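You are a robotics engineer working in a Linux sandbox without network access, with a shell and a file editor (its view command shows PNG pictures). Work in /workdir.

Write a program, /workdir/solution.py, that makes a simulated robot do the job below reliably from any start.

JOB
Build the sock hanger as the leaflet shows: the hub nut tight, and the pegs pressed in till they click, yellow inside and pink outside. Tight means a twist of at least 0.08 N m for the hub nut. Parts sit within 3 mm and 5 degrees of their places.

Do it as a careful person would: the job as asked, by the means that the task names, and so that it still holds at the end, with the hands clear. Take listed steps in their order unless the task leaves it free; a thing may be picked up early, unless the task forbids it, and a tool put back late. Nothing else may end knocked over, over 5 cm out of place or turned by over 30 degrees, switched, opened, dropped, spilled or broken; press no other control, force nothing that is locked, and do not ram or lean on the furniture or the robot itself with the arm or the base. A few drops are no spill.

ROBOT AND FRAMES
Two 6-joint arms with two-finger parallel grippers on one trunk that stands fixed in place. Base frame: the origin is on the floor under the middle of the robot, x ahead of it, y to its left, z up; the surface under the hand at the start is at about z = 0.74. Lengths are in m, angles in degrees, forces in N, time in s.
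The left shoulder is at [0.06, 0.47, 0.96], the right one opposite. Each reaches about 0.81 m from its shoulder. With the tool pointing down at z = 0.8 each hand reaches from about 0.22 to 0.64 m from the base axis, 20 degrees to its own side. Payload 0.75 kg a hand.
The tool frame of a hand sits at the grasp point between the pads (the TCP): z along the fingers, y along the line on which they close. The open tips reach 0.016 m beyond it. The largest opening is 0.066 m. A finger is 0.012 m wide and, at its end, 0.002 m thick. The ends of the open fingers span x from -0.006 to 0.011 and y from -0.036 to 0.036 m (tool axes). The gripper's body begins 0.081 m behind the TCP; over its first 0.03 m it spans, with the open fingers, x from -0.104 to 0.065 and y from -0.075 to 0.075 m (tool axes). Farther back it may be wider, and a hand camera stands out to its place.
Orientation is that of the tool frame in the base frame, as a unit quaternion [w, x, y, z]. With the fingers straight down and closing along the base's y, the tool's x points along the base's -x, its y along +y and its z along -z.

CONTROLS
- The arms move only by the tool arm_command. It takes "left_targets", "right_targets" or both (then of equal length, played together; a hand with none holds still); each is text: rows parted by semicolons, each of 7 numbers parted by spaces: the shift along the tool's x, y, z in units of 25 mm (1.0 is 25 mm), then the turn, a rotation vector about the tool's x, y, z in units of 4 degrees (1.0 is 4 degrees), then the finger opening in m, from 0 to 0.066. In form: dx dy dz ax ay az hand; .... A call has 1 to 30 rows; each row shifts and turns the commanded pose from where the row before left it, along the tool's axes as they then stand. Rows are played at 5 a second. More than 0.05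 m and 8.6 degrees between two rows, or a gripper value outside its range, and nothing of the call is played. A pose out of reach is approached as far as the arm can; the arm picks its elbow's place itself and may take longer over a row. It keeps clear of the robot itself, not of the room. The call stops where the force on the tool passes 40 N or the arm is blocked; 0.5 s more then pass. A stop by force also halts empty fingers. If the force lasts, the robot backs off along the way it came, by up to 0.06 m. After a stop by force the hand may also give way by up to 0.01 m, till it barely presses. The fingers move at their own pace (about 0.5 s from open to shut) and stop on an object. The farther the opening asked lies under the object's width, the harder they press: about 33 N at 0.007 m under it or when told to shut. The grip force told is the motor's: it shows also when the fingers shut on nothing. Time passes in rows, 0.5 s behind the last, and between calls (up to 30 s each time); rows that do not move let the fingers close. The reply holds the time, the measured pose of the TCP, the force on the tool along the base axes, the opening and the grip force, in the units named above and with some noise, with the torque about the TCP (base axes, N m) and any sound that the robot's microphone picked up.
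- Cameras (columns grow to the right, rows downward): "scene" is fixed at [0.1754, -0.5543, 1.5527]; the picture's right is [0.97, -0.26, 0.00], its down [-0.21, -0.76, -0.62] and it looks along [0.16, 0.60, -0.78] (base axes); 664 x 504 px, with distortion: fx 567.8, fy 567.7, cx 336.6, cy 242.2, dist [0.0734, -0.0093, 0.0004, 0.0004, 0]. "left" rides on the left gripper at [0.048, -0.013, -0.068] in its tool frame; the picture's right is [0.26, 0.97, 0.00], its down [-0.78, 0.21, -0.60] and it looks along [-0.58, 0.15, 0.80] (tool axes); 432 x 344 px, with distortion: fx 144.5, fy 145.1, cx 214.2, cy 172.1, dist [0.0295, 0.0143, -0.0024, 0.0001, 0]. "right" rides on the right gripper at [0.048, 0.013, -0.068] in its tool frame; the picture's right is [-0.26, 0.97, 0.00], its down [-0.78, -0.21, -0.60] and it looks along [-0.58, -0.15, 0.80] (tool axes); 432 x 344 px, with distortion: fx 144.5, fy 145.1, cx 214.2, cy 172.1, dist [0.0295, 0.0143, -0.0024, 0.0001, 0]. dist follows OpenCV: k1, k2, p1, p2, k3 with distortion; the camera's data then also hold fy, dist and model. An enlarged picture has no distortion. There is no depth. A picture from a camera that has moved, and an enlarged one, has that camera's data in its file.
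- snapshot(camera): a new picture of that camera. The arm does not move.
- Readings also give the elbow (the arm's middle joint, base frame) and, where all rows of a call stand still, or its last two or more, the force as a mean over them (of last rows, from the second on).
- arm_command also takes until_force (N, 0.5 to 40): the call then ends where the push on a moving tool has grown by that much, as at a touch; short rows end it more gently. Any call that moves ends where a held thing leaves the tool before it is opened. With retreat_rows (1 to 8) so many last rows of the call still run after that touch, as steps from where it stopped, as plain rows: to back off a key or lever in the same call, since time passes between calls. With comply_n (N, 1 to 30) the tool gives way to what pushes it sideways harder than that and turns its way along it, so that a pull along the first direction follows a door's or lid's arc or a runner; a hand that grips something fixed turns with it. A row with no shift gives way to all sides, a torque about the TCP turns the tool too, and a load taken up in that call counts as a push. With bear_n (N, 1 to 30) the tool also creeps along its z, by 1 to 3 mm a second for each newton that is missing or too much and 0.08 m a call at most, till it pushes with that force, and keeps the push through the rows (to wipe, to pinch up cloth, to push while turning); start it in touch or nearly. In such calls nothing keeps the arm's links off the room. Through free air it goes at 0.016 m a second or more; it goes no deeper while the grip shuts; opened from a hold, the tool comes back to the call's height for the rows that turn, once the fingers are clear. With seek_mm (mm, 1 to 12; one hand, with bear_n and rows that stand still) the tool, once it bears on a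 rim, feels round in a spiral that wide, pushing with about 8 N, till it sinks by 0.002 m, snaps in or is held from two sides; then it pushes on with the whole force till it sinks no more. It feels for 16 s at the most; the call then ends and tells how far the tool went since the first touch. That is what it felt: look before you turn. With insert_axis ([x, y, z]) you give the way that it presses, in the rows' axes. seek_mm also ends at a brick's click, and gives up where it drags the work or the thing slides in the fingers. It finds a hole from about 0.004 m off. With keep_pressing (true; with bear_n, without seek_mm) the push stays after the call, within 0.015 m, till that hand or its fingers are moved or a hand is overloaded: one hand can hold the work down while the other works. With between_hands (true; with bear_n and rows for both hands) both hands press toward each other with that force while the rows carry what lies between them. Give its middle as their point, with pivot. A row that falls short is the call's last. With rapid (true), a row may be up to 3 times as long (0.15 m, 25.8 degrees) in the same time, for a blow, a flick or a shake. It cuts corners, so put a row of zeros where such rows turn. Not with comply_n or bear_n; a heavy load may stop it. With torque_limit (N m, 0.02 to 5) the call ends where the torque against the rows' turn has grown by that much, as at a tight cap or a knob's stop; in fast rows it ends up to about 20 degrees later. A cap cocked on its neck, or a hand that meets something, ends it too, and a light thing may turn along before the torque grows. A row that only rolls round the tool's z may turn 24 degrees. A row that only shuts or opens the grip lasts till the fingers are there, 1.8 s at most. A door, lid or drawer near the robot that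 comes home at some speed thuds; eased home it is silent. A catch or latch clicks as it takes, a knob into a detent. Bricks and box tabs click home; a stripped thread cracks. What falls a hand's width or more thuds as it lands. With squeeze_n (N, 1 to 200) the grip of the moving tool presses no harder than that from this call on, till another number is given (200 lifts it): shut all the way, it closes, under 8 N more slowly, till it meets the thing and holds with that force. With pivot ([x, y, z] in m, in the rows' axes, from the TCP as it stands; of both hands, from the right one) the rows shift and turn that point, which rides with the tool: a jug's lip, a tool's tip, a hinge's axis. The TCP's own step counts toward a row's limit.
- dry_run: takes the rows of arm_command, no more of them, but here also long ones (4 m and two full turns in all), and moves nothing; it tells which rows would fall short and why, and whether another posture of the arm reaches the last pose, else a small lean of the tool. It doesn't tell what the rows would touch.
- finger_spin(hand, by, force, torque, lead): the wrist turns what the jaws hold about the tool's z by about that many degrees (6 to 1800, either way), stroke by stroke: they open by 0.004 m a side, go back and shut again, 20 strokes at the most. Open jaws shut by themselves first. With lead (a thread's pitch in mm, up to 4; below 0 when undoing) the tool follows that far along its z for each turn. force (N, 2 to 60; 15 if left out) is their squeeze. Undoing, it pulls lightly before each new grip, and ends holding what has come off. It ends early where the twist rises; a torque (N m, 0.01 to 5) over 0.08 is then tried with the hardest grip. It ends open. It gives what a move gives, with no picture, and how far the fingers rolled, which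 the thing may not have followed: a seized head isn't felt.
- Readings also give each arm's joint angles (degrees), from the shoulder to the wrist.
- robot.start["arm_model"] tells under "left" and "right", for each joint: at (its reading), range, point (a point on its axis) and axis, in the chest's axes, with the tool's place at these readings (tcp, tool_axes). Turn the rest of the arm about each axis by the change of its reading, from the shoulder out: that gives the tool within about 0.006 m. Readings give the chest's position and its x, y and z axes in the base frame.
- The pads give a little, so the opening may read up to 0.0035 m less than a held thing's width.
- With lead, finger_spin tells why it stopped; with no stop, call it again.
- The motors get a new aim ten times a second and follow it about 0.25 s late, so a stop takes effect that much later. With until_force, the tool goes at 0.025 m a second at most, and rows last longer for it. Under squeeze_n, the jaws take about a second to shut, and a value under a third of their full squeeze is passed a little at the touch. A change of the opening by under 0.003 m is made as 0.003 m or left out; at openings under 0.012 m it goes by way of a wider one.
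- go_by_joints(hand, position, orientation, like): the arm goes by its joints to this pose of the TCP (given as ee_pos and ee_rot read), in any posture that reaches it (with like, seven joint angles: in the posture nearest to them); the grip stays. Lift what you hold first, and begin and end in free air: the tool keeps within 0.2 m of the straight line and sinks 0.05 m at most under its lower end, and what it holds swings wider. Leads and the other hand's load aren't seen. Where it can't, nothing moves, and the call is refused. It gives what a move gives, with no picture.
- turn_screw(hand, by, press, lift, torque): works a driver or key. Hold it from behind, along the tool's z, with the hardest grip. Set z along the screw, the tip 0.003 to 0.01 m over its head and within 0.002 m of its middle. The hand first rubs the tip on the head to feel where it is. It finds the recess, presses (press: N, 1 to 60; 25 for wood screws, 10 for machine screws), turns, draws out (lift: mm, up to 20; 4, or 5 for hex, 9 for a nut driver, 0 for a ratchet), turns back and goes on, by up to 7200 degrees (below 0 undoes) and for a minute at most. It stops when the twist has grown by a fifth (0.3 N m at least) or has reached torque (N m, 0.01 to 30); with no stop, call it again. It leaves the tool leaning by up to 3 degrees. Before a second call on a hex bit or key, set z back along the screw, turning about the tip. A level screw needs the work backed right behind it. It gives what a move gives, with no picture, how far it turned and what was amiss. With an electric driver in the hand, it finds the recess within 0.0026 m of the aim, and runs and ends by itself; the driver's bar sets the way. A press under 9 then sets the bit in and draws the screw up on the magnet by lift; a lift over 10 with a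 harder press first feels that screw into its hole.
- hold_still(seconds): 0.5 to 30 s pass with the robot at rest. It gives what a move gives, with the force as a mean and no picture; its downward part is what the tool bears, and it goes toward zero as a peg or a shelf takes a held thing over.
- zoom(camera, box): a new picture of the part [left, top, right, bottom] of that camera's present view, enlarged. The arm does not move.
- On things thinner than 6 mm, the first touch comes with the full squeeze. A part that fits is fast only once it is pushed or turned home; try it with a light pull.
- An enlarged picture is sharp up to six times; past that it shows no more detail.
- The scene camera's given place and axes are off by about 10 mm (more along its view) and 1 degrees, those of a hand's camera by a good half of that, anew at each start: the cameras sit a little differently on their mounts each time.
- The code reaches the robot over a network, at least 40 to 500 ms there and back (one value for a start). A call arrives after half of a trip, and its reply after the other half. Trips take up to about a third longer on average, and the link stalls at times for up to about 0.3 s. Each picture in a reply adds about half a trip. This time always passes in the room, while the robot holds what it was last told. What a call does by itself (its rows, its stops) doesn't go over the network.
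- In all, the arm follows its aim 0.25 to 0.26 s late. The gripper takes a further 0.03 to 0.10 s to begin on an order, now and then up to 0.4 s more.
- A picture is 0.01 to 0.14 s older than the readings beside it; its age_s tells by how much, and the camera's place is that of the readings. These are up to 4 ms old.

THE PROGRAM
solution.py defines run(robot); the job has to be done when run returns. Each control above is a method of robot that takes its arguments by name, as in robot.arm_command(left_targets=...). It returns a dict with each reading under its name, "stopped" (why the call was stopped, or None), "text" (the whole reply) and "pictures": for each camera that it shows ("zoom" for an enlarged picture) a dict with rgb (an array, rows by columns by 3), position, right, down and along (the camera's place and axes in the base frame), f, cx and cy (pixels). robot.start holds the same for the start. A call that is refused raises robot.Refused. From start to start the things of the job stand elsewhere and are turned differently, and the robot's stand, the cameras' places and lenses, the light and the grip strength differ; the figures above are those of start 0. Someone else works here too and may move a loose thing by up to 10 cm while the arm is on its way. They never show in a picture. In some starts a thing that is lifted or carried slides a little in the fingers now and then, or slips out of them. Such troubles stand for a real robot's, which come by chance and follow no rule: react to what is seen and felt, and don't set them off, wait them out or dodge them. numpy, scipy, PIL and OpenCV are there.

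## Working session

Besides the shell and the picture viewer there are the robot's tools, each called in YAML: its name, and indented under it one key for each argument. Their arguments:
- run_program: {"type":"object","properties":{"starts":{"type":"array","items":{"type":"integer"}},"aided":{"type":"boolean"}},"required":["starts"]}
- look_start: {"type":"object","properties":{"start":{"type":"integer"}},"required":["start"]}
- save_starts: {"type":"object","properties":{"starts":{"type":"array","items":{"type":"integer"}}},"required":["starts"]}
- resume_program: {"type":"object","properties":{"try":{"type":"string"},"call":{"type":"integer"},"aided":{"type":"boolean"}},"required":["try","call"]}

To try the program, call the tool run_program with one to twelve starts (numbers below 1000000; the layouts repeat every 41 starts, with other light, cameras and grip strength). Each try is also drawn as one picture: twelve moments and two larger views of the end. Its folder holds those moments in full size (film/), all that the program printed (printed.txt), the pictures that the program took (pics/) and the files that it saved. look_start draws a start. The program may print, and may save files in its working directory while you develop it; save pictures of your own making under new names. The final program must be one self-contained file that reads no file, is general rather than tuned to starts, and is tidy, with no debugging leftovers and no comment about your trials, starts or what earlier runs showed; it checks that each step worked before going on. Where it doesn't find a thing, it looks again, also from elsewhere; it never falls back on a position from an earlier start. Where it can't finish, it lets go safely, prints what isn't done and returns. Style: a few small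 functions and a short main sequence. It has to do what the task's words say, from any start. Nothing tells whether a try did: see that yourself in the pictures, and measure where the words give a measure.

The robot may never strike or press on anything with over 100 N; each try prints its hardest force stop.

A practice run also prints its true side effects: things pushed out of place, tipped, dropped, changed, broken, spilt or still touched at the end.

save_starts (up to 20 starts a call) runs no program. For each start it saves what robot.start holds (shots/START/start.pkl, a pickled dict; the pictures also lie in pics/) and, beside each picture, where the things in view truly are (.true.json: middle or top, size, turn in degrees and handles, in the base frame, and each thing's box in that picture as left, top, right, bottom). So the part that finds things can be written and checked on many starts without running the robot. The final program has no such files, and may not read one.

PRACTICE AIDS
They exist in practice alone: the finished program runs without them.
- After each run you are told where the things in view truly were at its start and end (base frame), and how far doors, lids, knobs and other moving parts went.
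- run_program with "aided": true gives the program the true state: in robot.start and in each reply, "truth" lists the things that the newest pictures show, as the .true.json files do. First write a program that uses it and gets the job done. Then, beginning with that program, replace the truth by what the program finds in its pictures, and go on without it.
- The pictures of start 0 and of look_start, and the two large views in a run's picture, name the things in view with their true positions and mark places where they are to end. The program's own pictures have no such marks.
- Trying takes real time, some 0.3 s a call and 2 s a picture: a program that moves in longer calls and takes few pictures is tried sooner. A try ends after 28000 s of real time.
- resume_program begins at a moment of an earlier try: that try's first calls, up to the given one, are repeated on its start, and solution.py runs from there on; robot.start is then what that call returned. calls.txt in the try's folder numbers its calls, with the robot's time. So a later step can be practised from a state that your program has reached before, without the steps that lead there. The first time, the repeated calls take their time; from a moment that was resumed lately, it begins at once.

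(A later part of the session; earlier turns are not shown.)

```bash
cd /workdir && cat src/g_job.py src/z_debug.py dev/log.py dev/o.py dev/t.py
```

```text
# ---------------------------------------------------------------- the job

def persist(step, table, *arguments, tries=6):
    """Repeats a step that ran into trouble; each step looks afresh at what it needs."""
    for left in reversed(range(tries)):
        try:
            return step(table, *arguments)
        except Trouble as trouble:
            if not left:
                raise
            print(f'{trouble}; trying again')


def look_round(table):
    """Finds the cameras' places, the hands' tilt, the parts and the free room."""
    for hand in table.hands:
        table.park(hand)
    for hand in table.hands:
        for y in (200, 330, 80):
            table.use(hand).travel(pose(340, y * hand.sign, 960, 180))
            if hand.find_fingers():
                break
        else:
            raise Trouble(f'the {hand.side} camera does not show its fingers')
        table.survey(hand)
    table.find(table.board, table.right)
    table.survey(table.right)
    table.find(table.hanger, table.left)
    table.survey(table.left)
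    table.find(table.nut)
    table.measure_room()


def cell_of(T):
    return tuple(((T[:2, 3] - GRID[0, 0, :2]) / CELL).round().astype(int).clip(0, np.array(GRID.shape[:2]) - 1))


def place_hub(table):
    """Brings the hub to where the left hand reaches all its pins and the arms have room."""
    hand, hanger = table.left, table.hanger
    for _ in range(4):
        table.find(hanger, hand if hand.distance(hanger.pose[:3, 3]) < 600 else None)
        table.survey(hand)
        near = gap_to(GRID, table.loose_arms())
        cost = 2 * (abs(hand.distance(GRID) - 420) - 60).clip(0) + .1 * (160 - near).clip(0) + 3 * (65 - near).clip(0)
        place, costs = table.best_place(hanger, 160, cost)
        rolls = [abs(hand.roll(hanger.pose @ seat @ HOLDS[ARM].grips[0])) for seat in hanger.free_seats()]
        if costs[cell_of(hanger.pose)] < costs.min() + (90 if hanger.arms or _ else 50) and max(rolls) < 168:
            return
        bring(table, hanger, hanger.parts[0], 90, place, hand.bearing(pose(*place)) + np.arange(0, 360, 60))
    raise Trouble('the hub does not get to a place with room')


def within_reach(table, thing, radius, grips, goals):
    """Plans how the left hand takes the thing from straight above, and first brings it nearer if need be."""
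    hand, part = table.left, thing.parts[0]
    for _ in range(3):
        choice = plan(table, [hand], thing.where(part), grips, goals)
        if choice and hand.stretch(thing.where(part) @ choice[1]) < 575:
            return choice[1:]
        arms = np.vstack([table.loose_arms(), table.hanger.corners()])
        cost = .3 * abs(hand.distance(GRID) - 430) + 3 * (radius - gap_to(GRID, arms)).clip(0)
        cost += .05 * norm(GRID[..., :2] - thing.pose[:2, 3], axis=2)
        place = table.best_place(thing, radius, cost)[0]
        bring(table, thing, part, radius, place, hand.bearing(pose(*place)) + np.arange(-135, 136, 45))
        if not table.inspect(thing, thing.pose):
            break
    raise Trouble(f'the {thing.name} does not get within reach')


def find_arm(table):
    """The loose arm that is nearest to the hub."""
    arm = Arm(table.hanger)
    for shift in (0, -70, 70):
        if shift:
            for hand in table.hands:
                table.survey(hand, shift)
        cells = table.loose_arms()
        for _ in range(4):
            if len(cells):
                nearest = cells[norm(cells[:, :2] - table.hanger.pose[:2, 3], axis=1).argmin()]
                around = norm(cells - nearest, axis=1) < 70
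                if table.inspect(arm, pose(*cells[around].mean(0)[:2], TABLE), table.left):
                    return arm
                cells = cells[~around]
    raise Trouble('no loose arm is to be seen')


def seat_arm(table):
    hand, hanger = table.left, table.hanger
    place_hub(table)
    arm = find_arm(table)
    others = table.loose_arms()
    others = others[gap_to(others, carried(arm.where(arm.parts[0]), ARM.points)) > 25]
    seats = hanger.free_seats()
    goals = [(5 * max(0, 35 - gap_to(carried(hanger.pose @ seat, ARM.points), others).min()), hanger.pose @ seat) for seat in seats]
    grip, k = within_reach(table, arm, 80, HOLDS[ARM].grips[:1], goals)
    take(hand, arm, arm.parts[0], grip)

    def seat():
        return hanger.pose @ seats[k]

    try:
        hand.move(raised(hand.at(), -1.5 - insert(hand, hanger, seat, 10.2)), step=2.5)
        if compare(hand, hanger, seat)[2] > 2.5:
            hand.lift(50)
            raise Trouble('the arm does not go down on its pin')
    except Trouble:
        if hand.held:
            put(hand, arm.where(arm.parts[0]))
        raise
    hand.let_go(40)
    hanger.arms.append(Part(ARM, seats[k], SWINGS))
    hanger.parts.append(hanger.arms[-1])


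def start_nut(table):
    """Sets the nut on the post, where its thread catches."""
    hand, hanger, nut = table.left, table.hanger, table.nut
    table.find(hanger, hand)
    table.find(nut)
    table.patches = {}
    yaws = np.arange(0, 360, 20)
    grip, k = within_reach(table, nut, 60, HOLDS[NUT].grips, [(0, hanger.pose @ pose(0, 0, NUT_HOME, yaw)) for yaw in yaws])
    take(table.use(hand), nut, nut.parts[0], grip)
    yaw = hand.bearing(hanger.pose) + 180 - yaw_of(grip)

    def seat():
        return pose(*hanger.pose[:2, 3], hanger.pose[2, 3] + NUT_HOME, yaw)

    try:
        insert(hand, hanger, seat, 13.7)
    except Trouble:
        if hand.held:
            put(hand, nut.pose)
        raise
    screw(hand, 150, 8)
    hand.let_go(30)
    hanger.nut, table.nut = Part(NUT, pose(z=NUT_HOME), SCREWED), None
    hanger.nut.place = pose(z=NUT_HOME + 10)
    hanger.parts.append(hanger.nut)


def screw(hand, angle, force):
    """Turns the held nut clockwise while pressing on it. Returns the twist that is read at the end."""
    n = int(np.ceil(angle / 22.5))
    hand.play([np.zeros(6)] * 4 + [np.r_[np.zeros(5), angle / n]] * n, bear_n=force)
    return hand.read('ft_torque')[2]


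def grip_nut(hand, hanger, roll):
    approach(hand, hanger, hanger.nut, pose(yaw=hand.bearing(hanger.pose) + 180 + roll - yaw_of(hanger.pose)) @ pose(3.6, 0, 9))


def tighten_nut(table):
    """Screws the nut down until the hanger, pressed hard on the table, turns along with it."""
    hand, hanger = table.left, table.hanger
    table.find(hanger, hand)
    for _ in range(16):
        grip_nut(hand, hanger, 150)
        before, height = yaw_of(hanger.pose), hanger.nut.place[2, 3] - NUT_HOME
        twist = screw(hand, 300, 14 if height < 3 else 8)
        hand.let_go(30)
        table.find(hanger, hand)
        print('  stroke', round(height, 1), round(hanger.nut.place[2, 3] - NUT_HOME, 1), twist, round(wrap(yaw_of(hanger.pose) - before)))
        if height < 1.2 and abs(wrap(yaw_of(hanger.pose) - before)) > 25:
            return
    raise Trouble('the nut does not get tight')


def choose_site(table):
    """The hand that is to set the pegs, and the place where it has the hanger's holes within reach."""
    pegs, options = np.array([table.board.where(peg)[:3, 3] for peg in table.board.parts]), []
    turning = 3 * (np.minimum(*(hand.distance(GRID) for hand in table.hands)) - 545).clip(0)
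    for hand in table.hands:
        reach = hand.distance(GRID)
        cost = turning + .3 * (abs(reach - 440) - 40).clip(0) + 2 * (reach - 610).clip(0)
        place, costs = table.best_place(table.hanger, 165, cost)
        options.append((costs.min() + 2 * max(0, hand.distance(pegs).max() - 560), hand, place))
    return min(options, key=lambda option: option[0])[1:]


def turn_hanger(table, hand, place, colour):
    """Sets the hanger down at the place, turned so that its empty holes of this colour face the hand."""
    hanger = table.hanger
    free = np.array([yaw_of(arm.home) for arm in hanger.free_arms(colour)])
    yaws = hand.bearing(pose(*place)) + np.arange(0, 360, 60)
    scores = np.array([np.cos(np.radians(yaw + free - hand.bearing(pose(*place)) - 180)).clip(-.1).sum() for yaw in yaws])
    bring(table, hanger, hanger.nut, 150, place, yaws[scores > scores.max() - .1])
    table.find(hanger)


def set_peg(table, hand, place, colour):
    hanger, board = table.hanger, table.board
    if not hand.held:
        fetch_peg(table, hand, place, colour)
    table.find(hanger, hand)
    arms = hanger.free_arms(colour)
    turn = pose(yaw=180 - 180 * round(yaw_of(inv(hand.held.home)) / 180))
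    costs = [effort(table, hand, hanger.where(arm) @ HOLES[colour] @ turn @ inv(hand.held.home)) for arm in arms]
    arm = arms[np.argmin(costs)]

    def seat():
        return hanger.where(arm) @ HOLES[colour] @ turn

    insert(hand, hanger, seat, 11.6)
    clicked = hand.press(36)
    depth = compare(hand, hanger, seat)[2]
    print('  peg', colour, clicked, hand.load(), round(depth, 1))
    hanger.pegs.append(Part(hand.held.shape, HOLES[colour], STANDS, arm))
    hanger.parts.append(hanger.pegs[-1])
    hand.let_go(70)


def fetch_peg(table, hand, place, colour):
    hanger, board = table.hanger, table.board
    for _ in range(4):
        peg = min((peg for peg in board.parts if peg.shape.colour == colour), key=lambda p: hand.distance(board.where(p)[:3, 3]))
        options = []
        for grip in HOLDS[peg.shape].grips:
            turn = pose(yaw=180 - 180 * round(yaw_of(grip) / 180))
            for arm in hanger.free_arms(colour):
                ends = level(board.where(peg)) @ grip, hanger.where(arm) @ HOLES[colour] @ turn @ grip
                options.append((sum(effort(table, hand, T, True) for T in ends), grip, ends))
        options.sort(key=lambda option: option[0])
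        limit = min(effort(table, hand, ends[0], True) for _, _, ends in options) * 2 + 12
        for cost, grip, ends in options[:6]:
            if cost < limit and all(table.use(hand).can_reach(T) for T in ends) and norm(hanger.pose[:2, 3] - place) < 60:
                take(hand, board, peg, grip)
                board.parts.remove(peg)
                return
        turn_hanger(table, hand, place, colour)
    raise Trouble(f'no {colour} peg and hole are within reach')


def run(robot):
    table = Table(robot)
    try:
        persist(look_round, table, tries=2)
        for _ in SEATS:
            persist(seat_arm, table)
        persist(start_nut, table)
        persist(tighten_nut, table)
        hand, place = choose_site(table)
        for colour in HOLES:
            for _ in SEATS:
                persist(set_peg, table, hand, place, colour)
    except Trouble as trouble:
        print(f'Not finished: {trouble}.')


# ================================================================ development only
import pickle, time
np.set_printoptions(precision=1, suppress=True, linewidth=220)
FILM = []
def draw(picture, items, tag=''):
    im = picture.rgb.copy(); view = inv(picture.eye); items = [(m, view @ T, c) for m, T, c in items]
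    for k, (m, T, c) in enumerate(items):
        X = carried(T, m.points[m.visible(T, [(a, b) for j, (a, b, _) in enumerate(items) if j != k])])
        for u in picture.pixels(X[X[:, 2] > 10]): cv2.circle(im, tuple(int(round(a * 16)) for a in u.clip(-2e3, 2e3)), 10, c, -1, cv2.LINE_AA, 4)
    im = cv2.resize(im, (432, 344)); cv2.putText(im, '%d %s' % (len(FILM), tag), (3, 14), 0, .5, (0, 0, 255), 1); FILM.append(im)
def savefilm():
    for k in range(0, len(FILM), 20):
        o = FILM[k:k + 20]; o += [o[0] * 0] * (-len(o) % 4); cv2.imwrite('f%02d.jpg' % (k // 20), np.vstack([np.hstack(o[i:i + 4]) for i in range(0, len(o), 4)])[:, :, ::-1])
_pinit = Picture.__init__
def _p(self, data, eye, wood): _pinit(self, data, eye, wood); self.rgb = data['rgb']; self.data = data
Picture.__init__ = _p
_fit = fit
def fit(picture, parts, guesses, blockers=(), *a, **kw):
    T, q = _fit(picture, parts, guesses, blockers, *a, **kw)
    draw(picture, [(p.shape, T @ p.place, (255, 0, 0)) for p in parts] + [(m, P, (0, 0, 255)) for m, P in blockers], 'q%.2f t%.0f' % (q, Hand.reply['clock']))
    return T, q
PICS = []
_look = Hand.look
def _lk(self, points=None):
    p = _look(self, points); d = p.data
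    PICS.append(dict(d, rgb=cv2.imencode('.jpg', d['rgb'], [1, 95])[1], eye=p.eye, at=self.at(), gap=self.width(), side=self.side, wood=self.wood, frame=len(FILM), truth=truth(), clock=Hand.reply['clock']))
    T = frame(Rotation.from_quat(np.roll(self.read('ee_rot'), -1)).as_matrix(), 1000 * self.read('ee_pos'))
    e = carried(inv(T), 1000 * np.array(d['position'])) - [48, -13 * self.sign, -68]
    e = e - self.__dict__.setdefault("e0", e)
    if norm(e) > .8: print('   MOVING', len(FILM), e)
    return p
Hand.look = _lk
_play = Hand.play
def _pl(self, rows, **kw):
    ok = _play(self, rows, **kw)
    extra = [l for l in Hand.reply['text'].split('\n') if not l.startswith(('left_', 'right_', 'clock', 'chest', 'left joints', 'right joints', 'truth', 'stops so'))]
    if extra: print('   >>', Hand.reply['clock'], extra)
    return ok
Hand.play = _pl
def state(h, tag=''):
    print(tag, 't', Hand.reply['clock'], 'at', h.at()[:3, 3], 'yaw %.1f' % yaw_of(h.at()), lean_of(h.at())[:2], 'F', h.read('contact_force'), 'M', h.read('ft_torque') * 100, 'gap %.1f' % h.width())
def truth(name=''):
    return [(t['name'], np.array(t['centre']) * 1000, t['yaw'], t['tilt']) for t in Hand.reply.get('truth') or [] if name in t['name']]
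_run = run
def run(robot):
    t = time.process_time()
    if 'left' not in robot.start.get('pictures', {}) or 'right' not in robot.start.get('pictures', {}):
        a, b = robot.snapshot(camera='left'), robot.snapshot(camera='right'); robot.start = {**robot.start, **b, 'pictures': {**a['pictures'], **b['pictures']}}
    try: _run(robot)
    finally: savefilm(); pickle.dump(PICS, open('pics.pkl', 'wb')); print('cpu %.0f' % (time.process_time() - t), 'frames', len(FILM))
def _wrap(name, after=None):
    f = globals()[name]
    def g(*a, **k):
        r = f(*a, **k)
        if after: print(' ', name, 'f%d t%.0f' % (len(FILM), Hand.reply['clock']), *after(r, *a))
        return r
    globals()[name] = g
_wrap('compare', lambda r, h, H, *a: (r, 'q%.2f %.2f' % (h.held.match, H.match), 'F%.0f' % h.load(), six(inv(h.held.home) @ h.held.place)[[0, 2, 4]]))
_wrap('take', lambda r, h, th, p, g: (h.side, th.name, th.where(p)[:3, 3], 'gap %.1f' % h.width(), 'lean %.0f' % norm(lean_of(g)), six(inv(h.held.home) @ h.held.place)[:3]))
_wrap('put', lambda r, h, g: (g[:3, 3], round(yaw_of(g))))
_wrap('choose_site', lambda r, t: (r[0].side, r[1]))
_ins = Table.inspect
def _i(self, thing, place, hand=None):
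    r = _ins(self, thing, place, hand)
    print(' inspect', thing.name, 'f%d t%.0f' % (len(FILM), Hand.reply['clock']), place[:2, 3], r, 'q%.2f' % thing.match, *((thing.pose[:3, 3], round(yaw_of(thing.pose))) if r else ()), thing.swings() if thing.name == 'hub' and thing.arms else '')
    return r
Table.inspect = _i
_mr = Table.measure_room
def _m(self):
    _mr(self); im = np.dstack([self.room.clip(0, 200).astype(np.uint8)] * 3)
    for c, v in (('white', (255, 0, 0)), ('teal', (0, 255, 255)), ('peg', (255, 255, 0))):
        for cells in self.cells(c): i = ((cells[:, :2] - GRID[0, 0, :2]) / CELL).astype(int); im[i[:, 0], i[:, 1]] = v
    FILM.append(cv2.resize(im[::-1, ::-1], (432, 344), interpolation=0)); print('tilts', [np.degrees(Rotation.from_matrix(h.tilt).as_rotvec()) for h in self.hands])
Table.measure_room = _m
import glob,json,pickle,time,sys
for f in sorted(glob.glob('/workdir/src/[a-y]_*.py')): exec(open(f).read())
from PIL import Image
np.set_printoptions(precision=1, suppress=True, linewidth=220)
def loadpic(f):
    d=json.load(open(f.replace('.png','.json')));d['rgb']=np.array(Image.open(f).convert('RGB'))
    eye=frame(np.c_[d['right'],d['down'],d['along']],1000*np.array(d['position']));return d,eye
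def pics(run):
    P=pickle.load(open(sorted(glob.glob(f'/workdir/runs/{run}*'))[-1]+'/pics.pkl','rb'))
    for d in P: d['rgb']=cv2.imdecode(d['rgb'],1)
    return P
class Fake:
    def __init__(s,d): s.d=d;s.held=None;s.wood=d['wood']
    def at(s): return s.d['at']
    def width(s): return s.d['gap']
    def straighten(s,T): print('  lean',lean_of(T));return level(T)
    blockers=Hand.blockers
def picture(d):
    p=Picture(d,d['eye'],d['wood']);p.rgb=d['rgb'];return p
run=None
exec(open('/workdir/src/z_debug.py').read().split('_pinit')[0])
def show(n=4):
    o=FILM[:];n=min(n,len(o));o+=[o[0]*0]*(-len(o)%n);cv2.imwrite('/workdir/dev/a.png',np.vstack([np.hstack(o[i:i+n]) for i in range(0,len(o),n)])[:,:,::-1])
_fit=fit
def fit(picture, parts, guesses, blockers=(), *a, **kw):
    T, q = _fit(picture, parts, guesses, blockers, *a, **kw)
    draw(picture, [(p.shape, T @ p.place, (255, 0, 0)) for p in parts] + [(m, P, (0, 0, 255)) for m, P in blockers], 'q%.2f' % q)
    return T, q
import cv2,numpy as np,sys,glob,os
run=sorted(glob.glob('runs/*'+sys.argv[1]))[-1] if not os.path.isdir(sys.argv[1]) else sys.argv[1]
def t(k): a=cv2.imread(f'{run}/f{k//20:02d}.jpg');k%=20;return a[344*(k//4):344*(k//4+1),432*(k%4):432*(k%4+1)]
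ks=[]
for a in sys.argv[2:]: ks+=list(range(int(a.split('-')[0]),int(a.split('-')[-1])+1))
o=[t(k) for k in ks];n=min(4,len(o));o+=[o[0]*0]*(-len(o)%n)
cv2.imwrite('dev/a.png',np.vstack([np.hstack(o[i:i+n]) for i in range(0,len(o),n)]))
```

run_program:
  starts: [16]
  aided: true

```text
start 16: the program ran to its end; ended at 923 s after 555 calls; force stops 0; side effects: none; picture: runs/028_start16/film.png
truly, at the start (base frame, m): hanger hub middle [0.494, 0.154, 0.755], turned -13.0 degrees; hanger arm middle [0.23, 0.358, 0.748], turned -106.0 degrees; hanger arm middle [0.309, 0.311, 0.748], turned -85.0 degrees; hanger arm middle [0.432, 0.396, 0.748], turned 10.0 degrees; hanger arm middle [0.513, 0.315, 0.748], turned -26.0 degrees; hanger arm middle [0.6, 0.45, 0.748], turned -16.0 degrees; hanger arm middle [0.321, 0.147, 0.748], turned -113.0 degrees; yellow hanger peg middle [0.4, -0.175, 0.783], turned 28.0 degrees; pink hanger peg middle [0.443, -0.256, 0.783], turned 28.0 degrees; yellow hanger peg middle [0.312, -0.222, 0.783], turned 28.0 degrees; pink hanger peg middle [0.355, -0.303, 0.783], turned 28.0 degrees; yellow hanger peg middle [0.333, -0.263, 0.783], turned 28.0 degrees; pink hanger peg middle [0.334, -0.158, 0.783], turned 28.0 degrees; yellow hanger peg middle [0.378, -0.239, 0.783], turned 28.0 degrees; pink hanger peg middle [0.399, -0.28, 0.783], turned 28.0 degrees; yellow hanger peg middle [0.29, -0.181, 0.783], turned 28.0 degrees
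truly, at the end (base frame, m): hanger hub middle [0.494, 0.29, 0.755], turned -104.0 degrees; hanger arm middle [0.23, 0.358, 0.748], turned -106.0 degrees; hanger arm middle [0.309, 0.311, 0.748], turned -85.0 degrees; hanger arm middle [0.537, 0.418, 0.748], turned 9.0 degrees; hanger arm middle [0.517, 0.378, 0.748], turned -5.0 degrees; hanger arm middle [0.6, 0.45, 0.748], turned -16.0 degrees; hanger arm middle [0.321, 0.147, 0.748], turned -113.0 degrees; yellow hanger peg middle [0.4, -0.175, 0.783], turned 28.0 degrees; pink hanger peg middle [0.443, -0.256, 0.783], turned 28.0 degrees; yellow hanger peg middle [0.312, -0.222, 0.783], turned 28.0 degrees; pink hanger peg middle [0.355, -0.303, 0.783], turned 28.0 degrees; yellow hanger peg middle [0.333, -0.263, 0.783], turned 28.0 degrees; pink hanger peg middle [0.334, -0.158, 0.783], turned 28.0 degrees; yellow hanger peg middle [0.378, -0.239, 0.783], turned 28.0 degrees; pink hanger peg middle [0.399, -0.28, 0.783], turned 28.0 degrees; yellow hanger peg middle [0.29, -0.181, 0.783], turned 28.0 degrees
ct hub f39 t384 [475. 230.] True q0.79 [478.3 232.3 739.9] -90 
   MOVING 39 [-0.5 -0.6 -0.4]
 inspect arm f41 t404 [473.6 372.5] True q0.76 [524.3 421.5 738.5] 10 
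  take f43 t428 left arm [470.8 409.  739.7] gap 10.9 lean 0 [ 0.  -0.1  1.3]
  compare f45 t433 [ 8.   4.1 71.7] q0.88 0.83 F2 [-0.2  2.4  0.9]
  compare f47 t439 [ 2.2  3.5 21. ] q0.84 0.85 F2 [-0.   2.2  0.6]
  compare f49 t445 [-0.5 -0.6  5.4] q0.88 0.85 F1 [-0.1  2.3  0.8]
  put f51 t486 [470.8 409.  739.7] 10
the hanger is not where it was; trying again
 inspect hub f53 t493 [477.9 227.8] True q0.79 [454.3 304.4 739.9] -67 
  take f55 t531 left hub [455.4 303.8 740.3] gap 10.1 lean 0 [-0.5 -0.1 -1.3]
  put f55 t546 [475.  230.  739.9] -90
 inspect hub f57 t552 [475. 230.] True q0.76 [479.3 231.1 739.9] -90 
 inspect arm f59 t572 [488.8 378.2] True q0.90 [506.9 372.8 738.8] 8 
  take f61 t596 left arm [452.5 362.7 739.5] gap 10.9 lean 0 [1.7 0.4 0.4]
  compare f63 t600 [ 6.6  2.8 68.5] q0.92 0.87 F1 [ 1.5  1.4 -0. ]
  compare f65 t606 [ 2.2  1.4 22.4] q0.87 0.76 F1 [1.4 1.4 0.3]
  compare f67 t612 [-0.1 -0.3  7.2] q0.86 0.81 F2 [1.3 1.7 0.5]
  put f69 t649 [452.5 362.7 739.5] 8
the hanger is not where it was; trying again
 inspect hub f71 t656 [478.9 227.3] True q0.81 [448.7 276.8 740.1] -70 
 inspect arm f73 t676 [478.6 371.2] True q0.78 [531.4 421.  738.4] 11 
  take f75 t700 left arm [478.4 408.3 739.7] gap 10.9 lean 0 [ 0.  -0.6 -0.3]
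  compare f77 t706 [ 2.7  3.9 68.4] q0.92 0.84 F2 [-0.3  1.   0.2]
   MOVING 77 [-0.3 -0.8 -0. ]
  compare f79 t712 [ 0.4  2.6 23.7] q0.84 0.77 F1 [-0.5  1.   0.9]
  compare f81 t717 [-0.9 -0.2  5.2] q0.89 0.77 F2 [-0.6  1.1  1. ]
  put f83 t756 [478.4 408.3 739.7] 10
the hanger is not where it was; trying again
 inspect hub f85 t763 [449.5 275.1] True q0.83 [437.2 335.5 740.5] -32 
   MOVING 85 [-0.6 -0.4 -0.4]
  take f87 t801 left hub [437.7 334.4 740.3] gap 10.1 lean 0 [1.5 0.4 0.7]
  put f87 t818 [475.  240.  740.5] -29
 inspect hub f89 t824 [475. 240.] True q0.78 [483.8 237.9 740.3] -29 
 inspect arm f91 t844 [501.  385.8] True q0.87 [513.1 379.  739.6] -3 
  take f93 t869 left arm [457.7 380.6 739.9] gap 10.9 lean 0 [0.8 0.2 0.1]
   MOVING 93 [ 0.4 -0.3  1. ]
  compare f95 t874 [ 8.5  0.9 72.2] q0.90 0.82 F1 [0.3 0.8 0.2]
  compare f97 t880 [ 2.8  1.6 21.7] q0.89 0.76 F2 [0.3 0.7 0.5]
  compare f99 t885 [-0.8 -0.3  6.2] q0.88 0.75 F3 [0.2 0.8 0.5]
  put f101 t922 [457.7 380.6 739.9] -4
Not finished: the hanger is not where it was.
cpu 19 frames 101
```

```bash
cd /workdir && head -70 runs/028_start16/printed.txt | cut -c1-250; python dev/t.py runs/028_start16 0-15
```

```text
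 inspect peg board f4 t56 [ 455. -280.] True q0.70 [ 408.4 -199.6  734. ] 32 
 inspect hub f6 t80 [495. 115.] True q0.73 [485.3 108.8 739.6] -102 
   MOVING 6 [-0.3 -0.9  0. ]
   MOVING 7 [-0.4 -0.8  0.2]
 inspect nut f8 t101 [315.  15.] True q0.68 [310.2  11.9 739.9] 0 
tilts [array([-1.1, -0.2, -0. ]), array([10. , -3.3, -0. ])]
   MOVING 10 [-0.5 -0.7 -0. ]
 inspect hub f11 t108 [485.3 108.8] True q0.76 [485.  108.5 739.9] 78 
   MOVING 11 [-0.9  0.2  0.3]
  take f13 t148 left hub [483.6 106.2 739.6] gap 10.1 lean 0 [ 1.5 -0.  -0.7]
  put f13 t168 [460.  205.  739.9] -94
 inspect hub f15 t174 [460. 205.] True q0.81 [464.9 205.4 739.7] -95 
 inspect arm f17 t194 [510.8 314.8] True q0.94 [429.6 395.9 739.9] 11 
the arm is not where it was; trying again
 inspect hub f21 t214 [464.9 205.4] True q0.80 [465.4 205.2 739.9] -95 
   MOVING 21 [-0.4 -0.6 -0.6]
 inspect arm f23 t234 [510.5 314.6] True q0.92 [516.4 419.6 740. ] 10 
  take f25 t258 left arm [464.8 408.4 739.8] gap 10.9 lean 0 [ 1.  -0.5  0.6]
  compare f27 t263 [ 4.5  5.8 69.4] q0.92 0.83 F2 [0.4 1.9 0.4]
  compare f29 t269 [ 1.3  2.  21.2] q0.85 0.81 F1 [0.3 1.9 0.7]
  compare f31 t274 [-0.5 -0.2  6.4] q0.82 0.81 F2 [0.3 1.8 0.8]
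  put f33 t316 [464.8 408.4 739.8] 9
the hanger is not where it was; trying again
 inspect hub f35 t323 [465.1 201.1] True q0.80 [442.4 299.2 739.7] -68 
  take f37 t361 left hub [444.1 298.5 740.1] gap 10.1 lean 0 [ 0.6 -0.6 -0.4]
  put f37 t378 [475.  230.  739.7] -90
   MOVING 37 [ 0.1 -0.7 -0.4]
 inspect hub f39 t384 [475. 230.] True q0.79 [478.3 232.3 739.9] -90 
   MOVING 39 [-0.5 -0.6 -0.4]
 inspect arm f41 t404 [473.6 372.5] True q0.76 [524.3 421.5 738.5] 10 
  take f43 t428 left arm [470.8 409.  739.7] gap 10.9 lean 0 [ 0.  -0.1  1.3]
  compare f45 t433 [ 8.   4.1 71.7] q0.88 0.83 F2 [-0.2  2.4  0.9]
  compare f47 t439 [ 2.2  3.5 21. ] q0.84 0.85 F2 [-0.   2.2  0.6]
  compare f49 t445 [-0.5 -0.6  5.4] q0.88 0.85 F1 [-0.1  2.3  0.8]
  put f51 t486 [470.8 409.  739.7] 10
the hanger is not where it was; trying again
 inspect hub f53 t493 [477.9 227.8] True q0.79 [454.3 304.4 739.9] -67 
  take f55 t531 left hub [455.4 303.8 740.3] gap 10.1 lean 0 [-0.5 -0.1 -1.3]
  put f55 t546 [475.  230.  739.9] -90
 inspect hub f57 t552 [475. 230.] True q0.76 [479.3 231.1 739.9] -90 
 inspect arm f59 t572 [488.8 378.2] True q0.90 [506.9 372.8 738.8] 8 
  take f61 t596 left arm [452.5 362.7 739.5] gap 10.9 lean 0 [1.7 0.4 0.4]
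  compare f63 t600 [ 6.6  2.8 68.5] q0.92 0.87 F1 [ 1.5  1.4 -0. ]
  compare f65 t606 [ 2.2  1.4 22.4] q0.87 0.76 F1 [1.4 1.4 0.3]
  compare f67 t612 [-0.1 -0.3  7.2] q0.86 0.81 F2 [1.3 1.7 0.5]
  put f69 t649 [452.5 362.7 739.5] 8
the hanger is not where it was; trying again
 inspect hub f71 t656 [478.9 227.3] True q0.81 [448.7 276.8 740.1] -70 
 inspect arm f73 t676 [478.6 371.2] True q0.78 [531.4 421.  738.4] 11 
  take f75 t700 left arm [478.4 408.3 739.7] gap 10.9 lean 0 [ 0.  -0.6 -0.3]
  compare f77 t706 [ 2.7  3.9 68.4] q0.92 0.84 F2 [-0.3  1.   0.2]
   MOVING 77 [-0.3 -0.8 -0. ]
  compare f79 t712 [ 0.4  2.6 23.7] q0.84 0.77 F1 [-0.5  1.   0.9]
  compare f81 t717 [-0.9 -0.2  5.2] q0.89 0.77 F2 [-0.6  1.1  1. ]
  put f83 t756 [478.4 408.3 739.7] 10
the hanger is not where it was; trying again
 inspect hub f85 t763 [449.5 275.1] True q0.83 [437.2 335.5 740.5] -32 
   MOVING 85 [-0.6 -0.4 -0.4]
  take f87 t801 left hub [437.7 334.4 740.3] gap 10.1 lean 0 [1.5 0.4 0.7]
  put f87 t818 [475.  240.  740.5] -29
 inspect hub f89 t824 [475. 240.] True q0.78 [483.8 237.9 740.3] -29 
 inspect arm f91 t844 [501.  385.8] True q0.87 [513.1 379.  739.6] -3 
  take f93 t869 left arm [457.7 380.6 739.9] gap 10.9 lean 0 [0.8 0.2 0.1]
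   MOVING 93 [ 0.4 -0.3  1. ]
  compare f95 t874 [ 8.5  0.9 72.2] q0.90 0.82 F1 [0.3 0.8 0.2]
  compare f97 t880 [ 2.8  1.6 21.7] q0.89 0.76 F2 [0.3 0.7 0.5]
  compare f99 t885 [-0.8 -0.3  6.2] q0.88 0.75 F3 [0.2 0.8 0.5]
  put f101 t922 [457.7 380.6 739.9] -4
Not finished: the hanger is not where it was.
cpu 19 frames 101
```

View /workdir/dev/a.png

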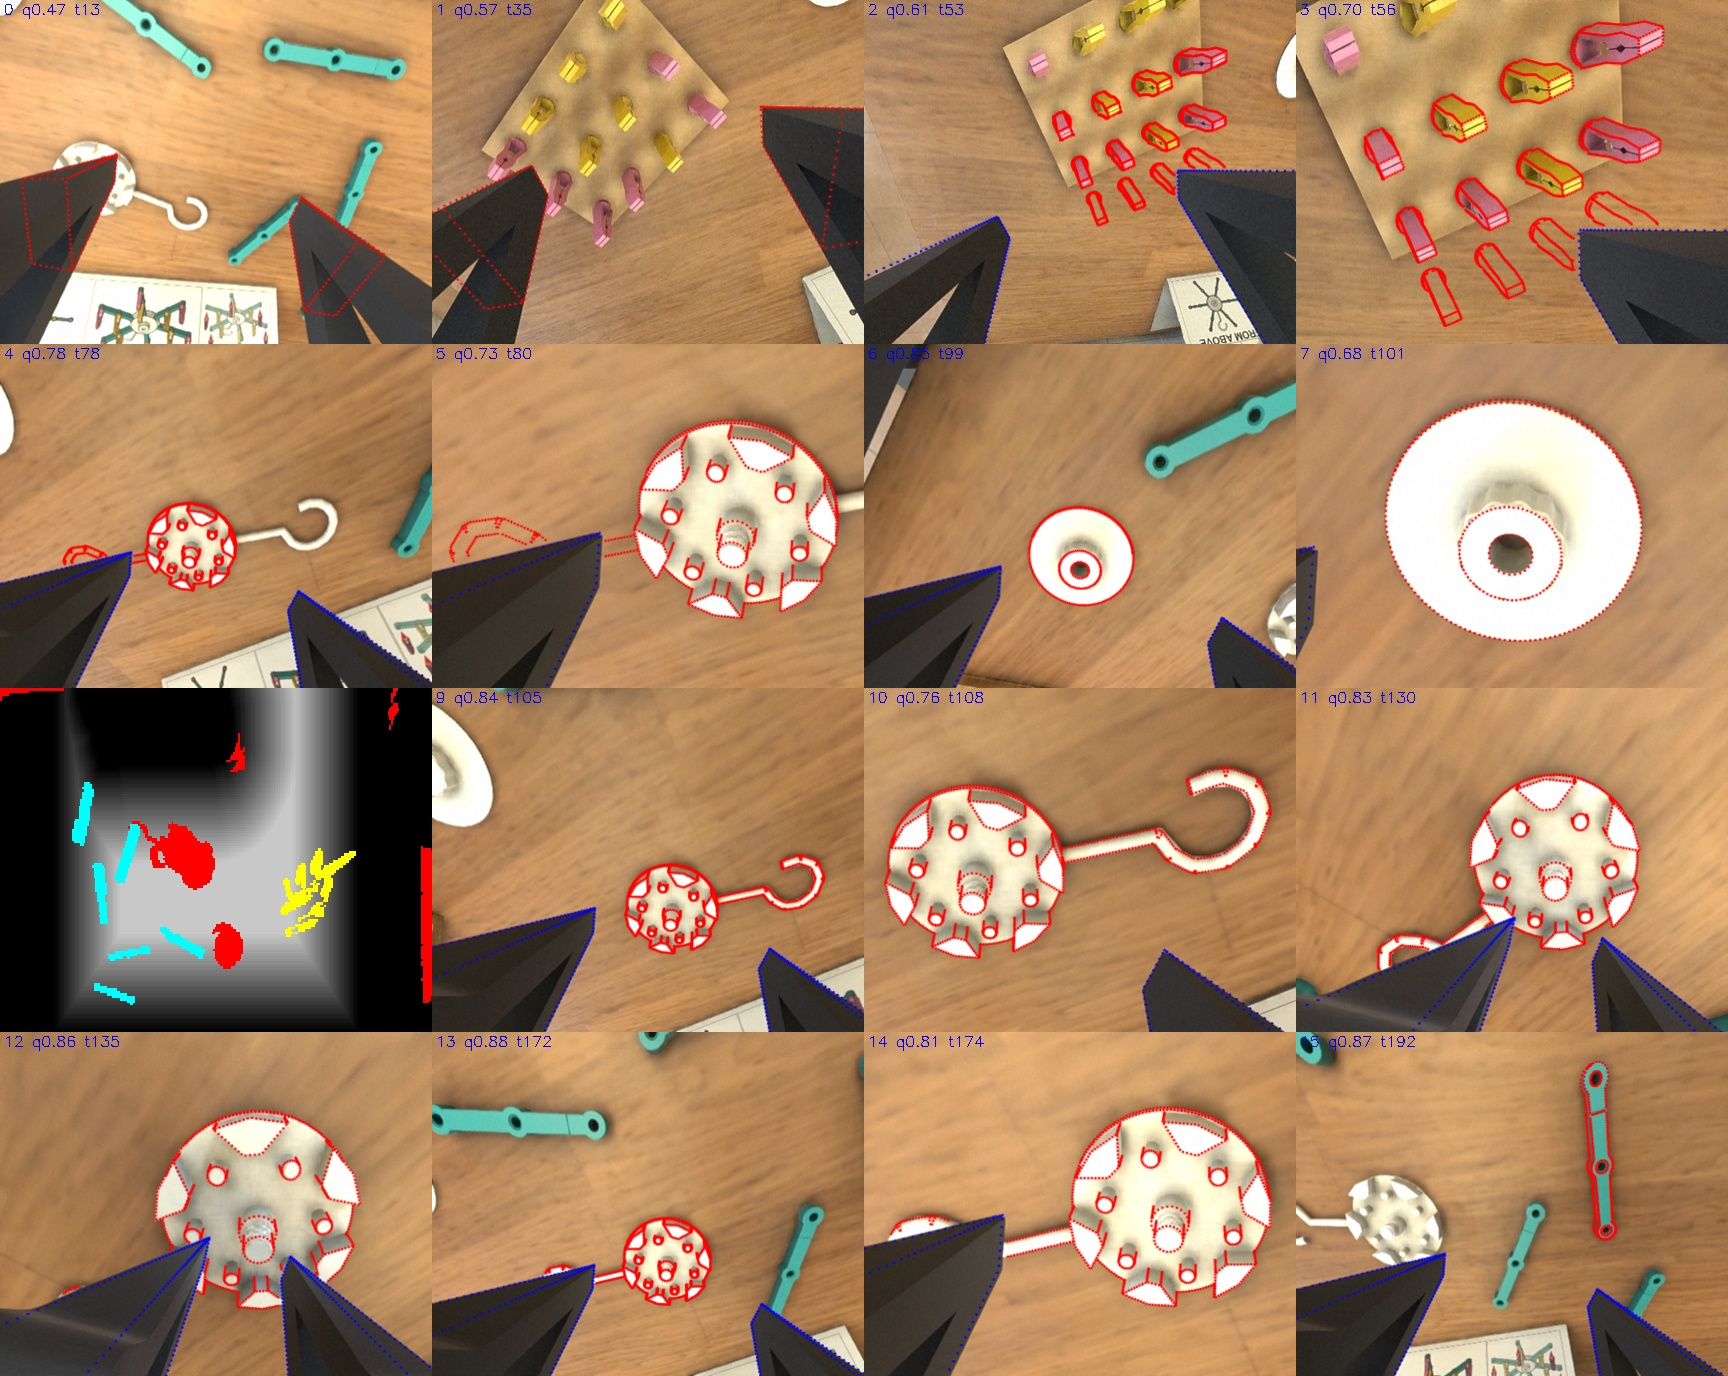

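```bash
cd /workdir && python dev/t.py runs/028_start16 16-35; sed -n 150,200p runs/028_start16/calls.txt | cut -c1-160
```

```text
150 235.1 s dry_run
151 237.8 s arm_command
152 239.2 s hold_still
153 239.6 s zoom
154 243.4 s arm_command
155 244.9 s hold_still
156 245.3 s zoom
157 248.5 s arm_command
158 250.0 s arm_command
159 251.1 s arm_command
160 252.2 s arm_command
161 253.5 s arm_command
162 254.6 s arm_command
163 256.4 s arm_command
164 257.9 s arm_command
165 261.6 s arm_command
166 263.0 s hold_still
167 263.4 s zoom
168 267.5 s arm_command
169 268.9 s hold_still
170 269.4 s zoom
171 272.8 s arm_command
172 274.1 s hold_still
173 274.6 s zoom
174 281.8 s arm_command
175 288.7 s arm_command
176 295.6 s arm_command
177 297.1 s hold_still
178 297.5 s zoom
179 298.8 s arm_command
180 300.5 s arm_command
181 302.0 s arm_command
182 303.3 s arm_command
183 306.3 s arm_command
184 307.6 s arm_command
185 309.1 s arm_command
186 310.6 s arm_command
187 312.0 s arm_command
188 313.1 s arm_command
189 314.8 s arm_command
190 316.3 s arm_command
191 319.4 s arm_command
192 320.8 s hold_still
193 321.2 s zoom
194 323.3 s hold_still
195 323.7 s zoom
196 326.5 s arm_command
197 327.9 s hold_still
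198 328.3 s zoom
199 330.5 s arm_command
200 331.9 s hold_still
```

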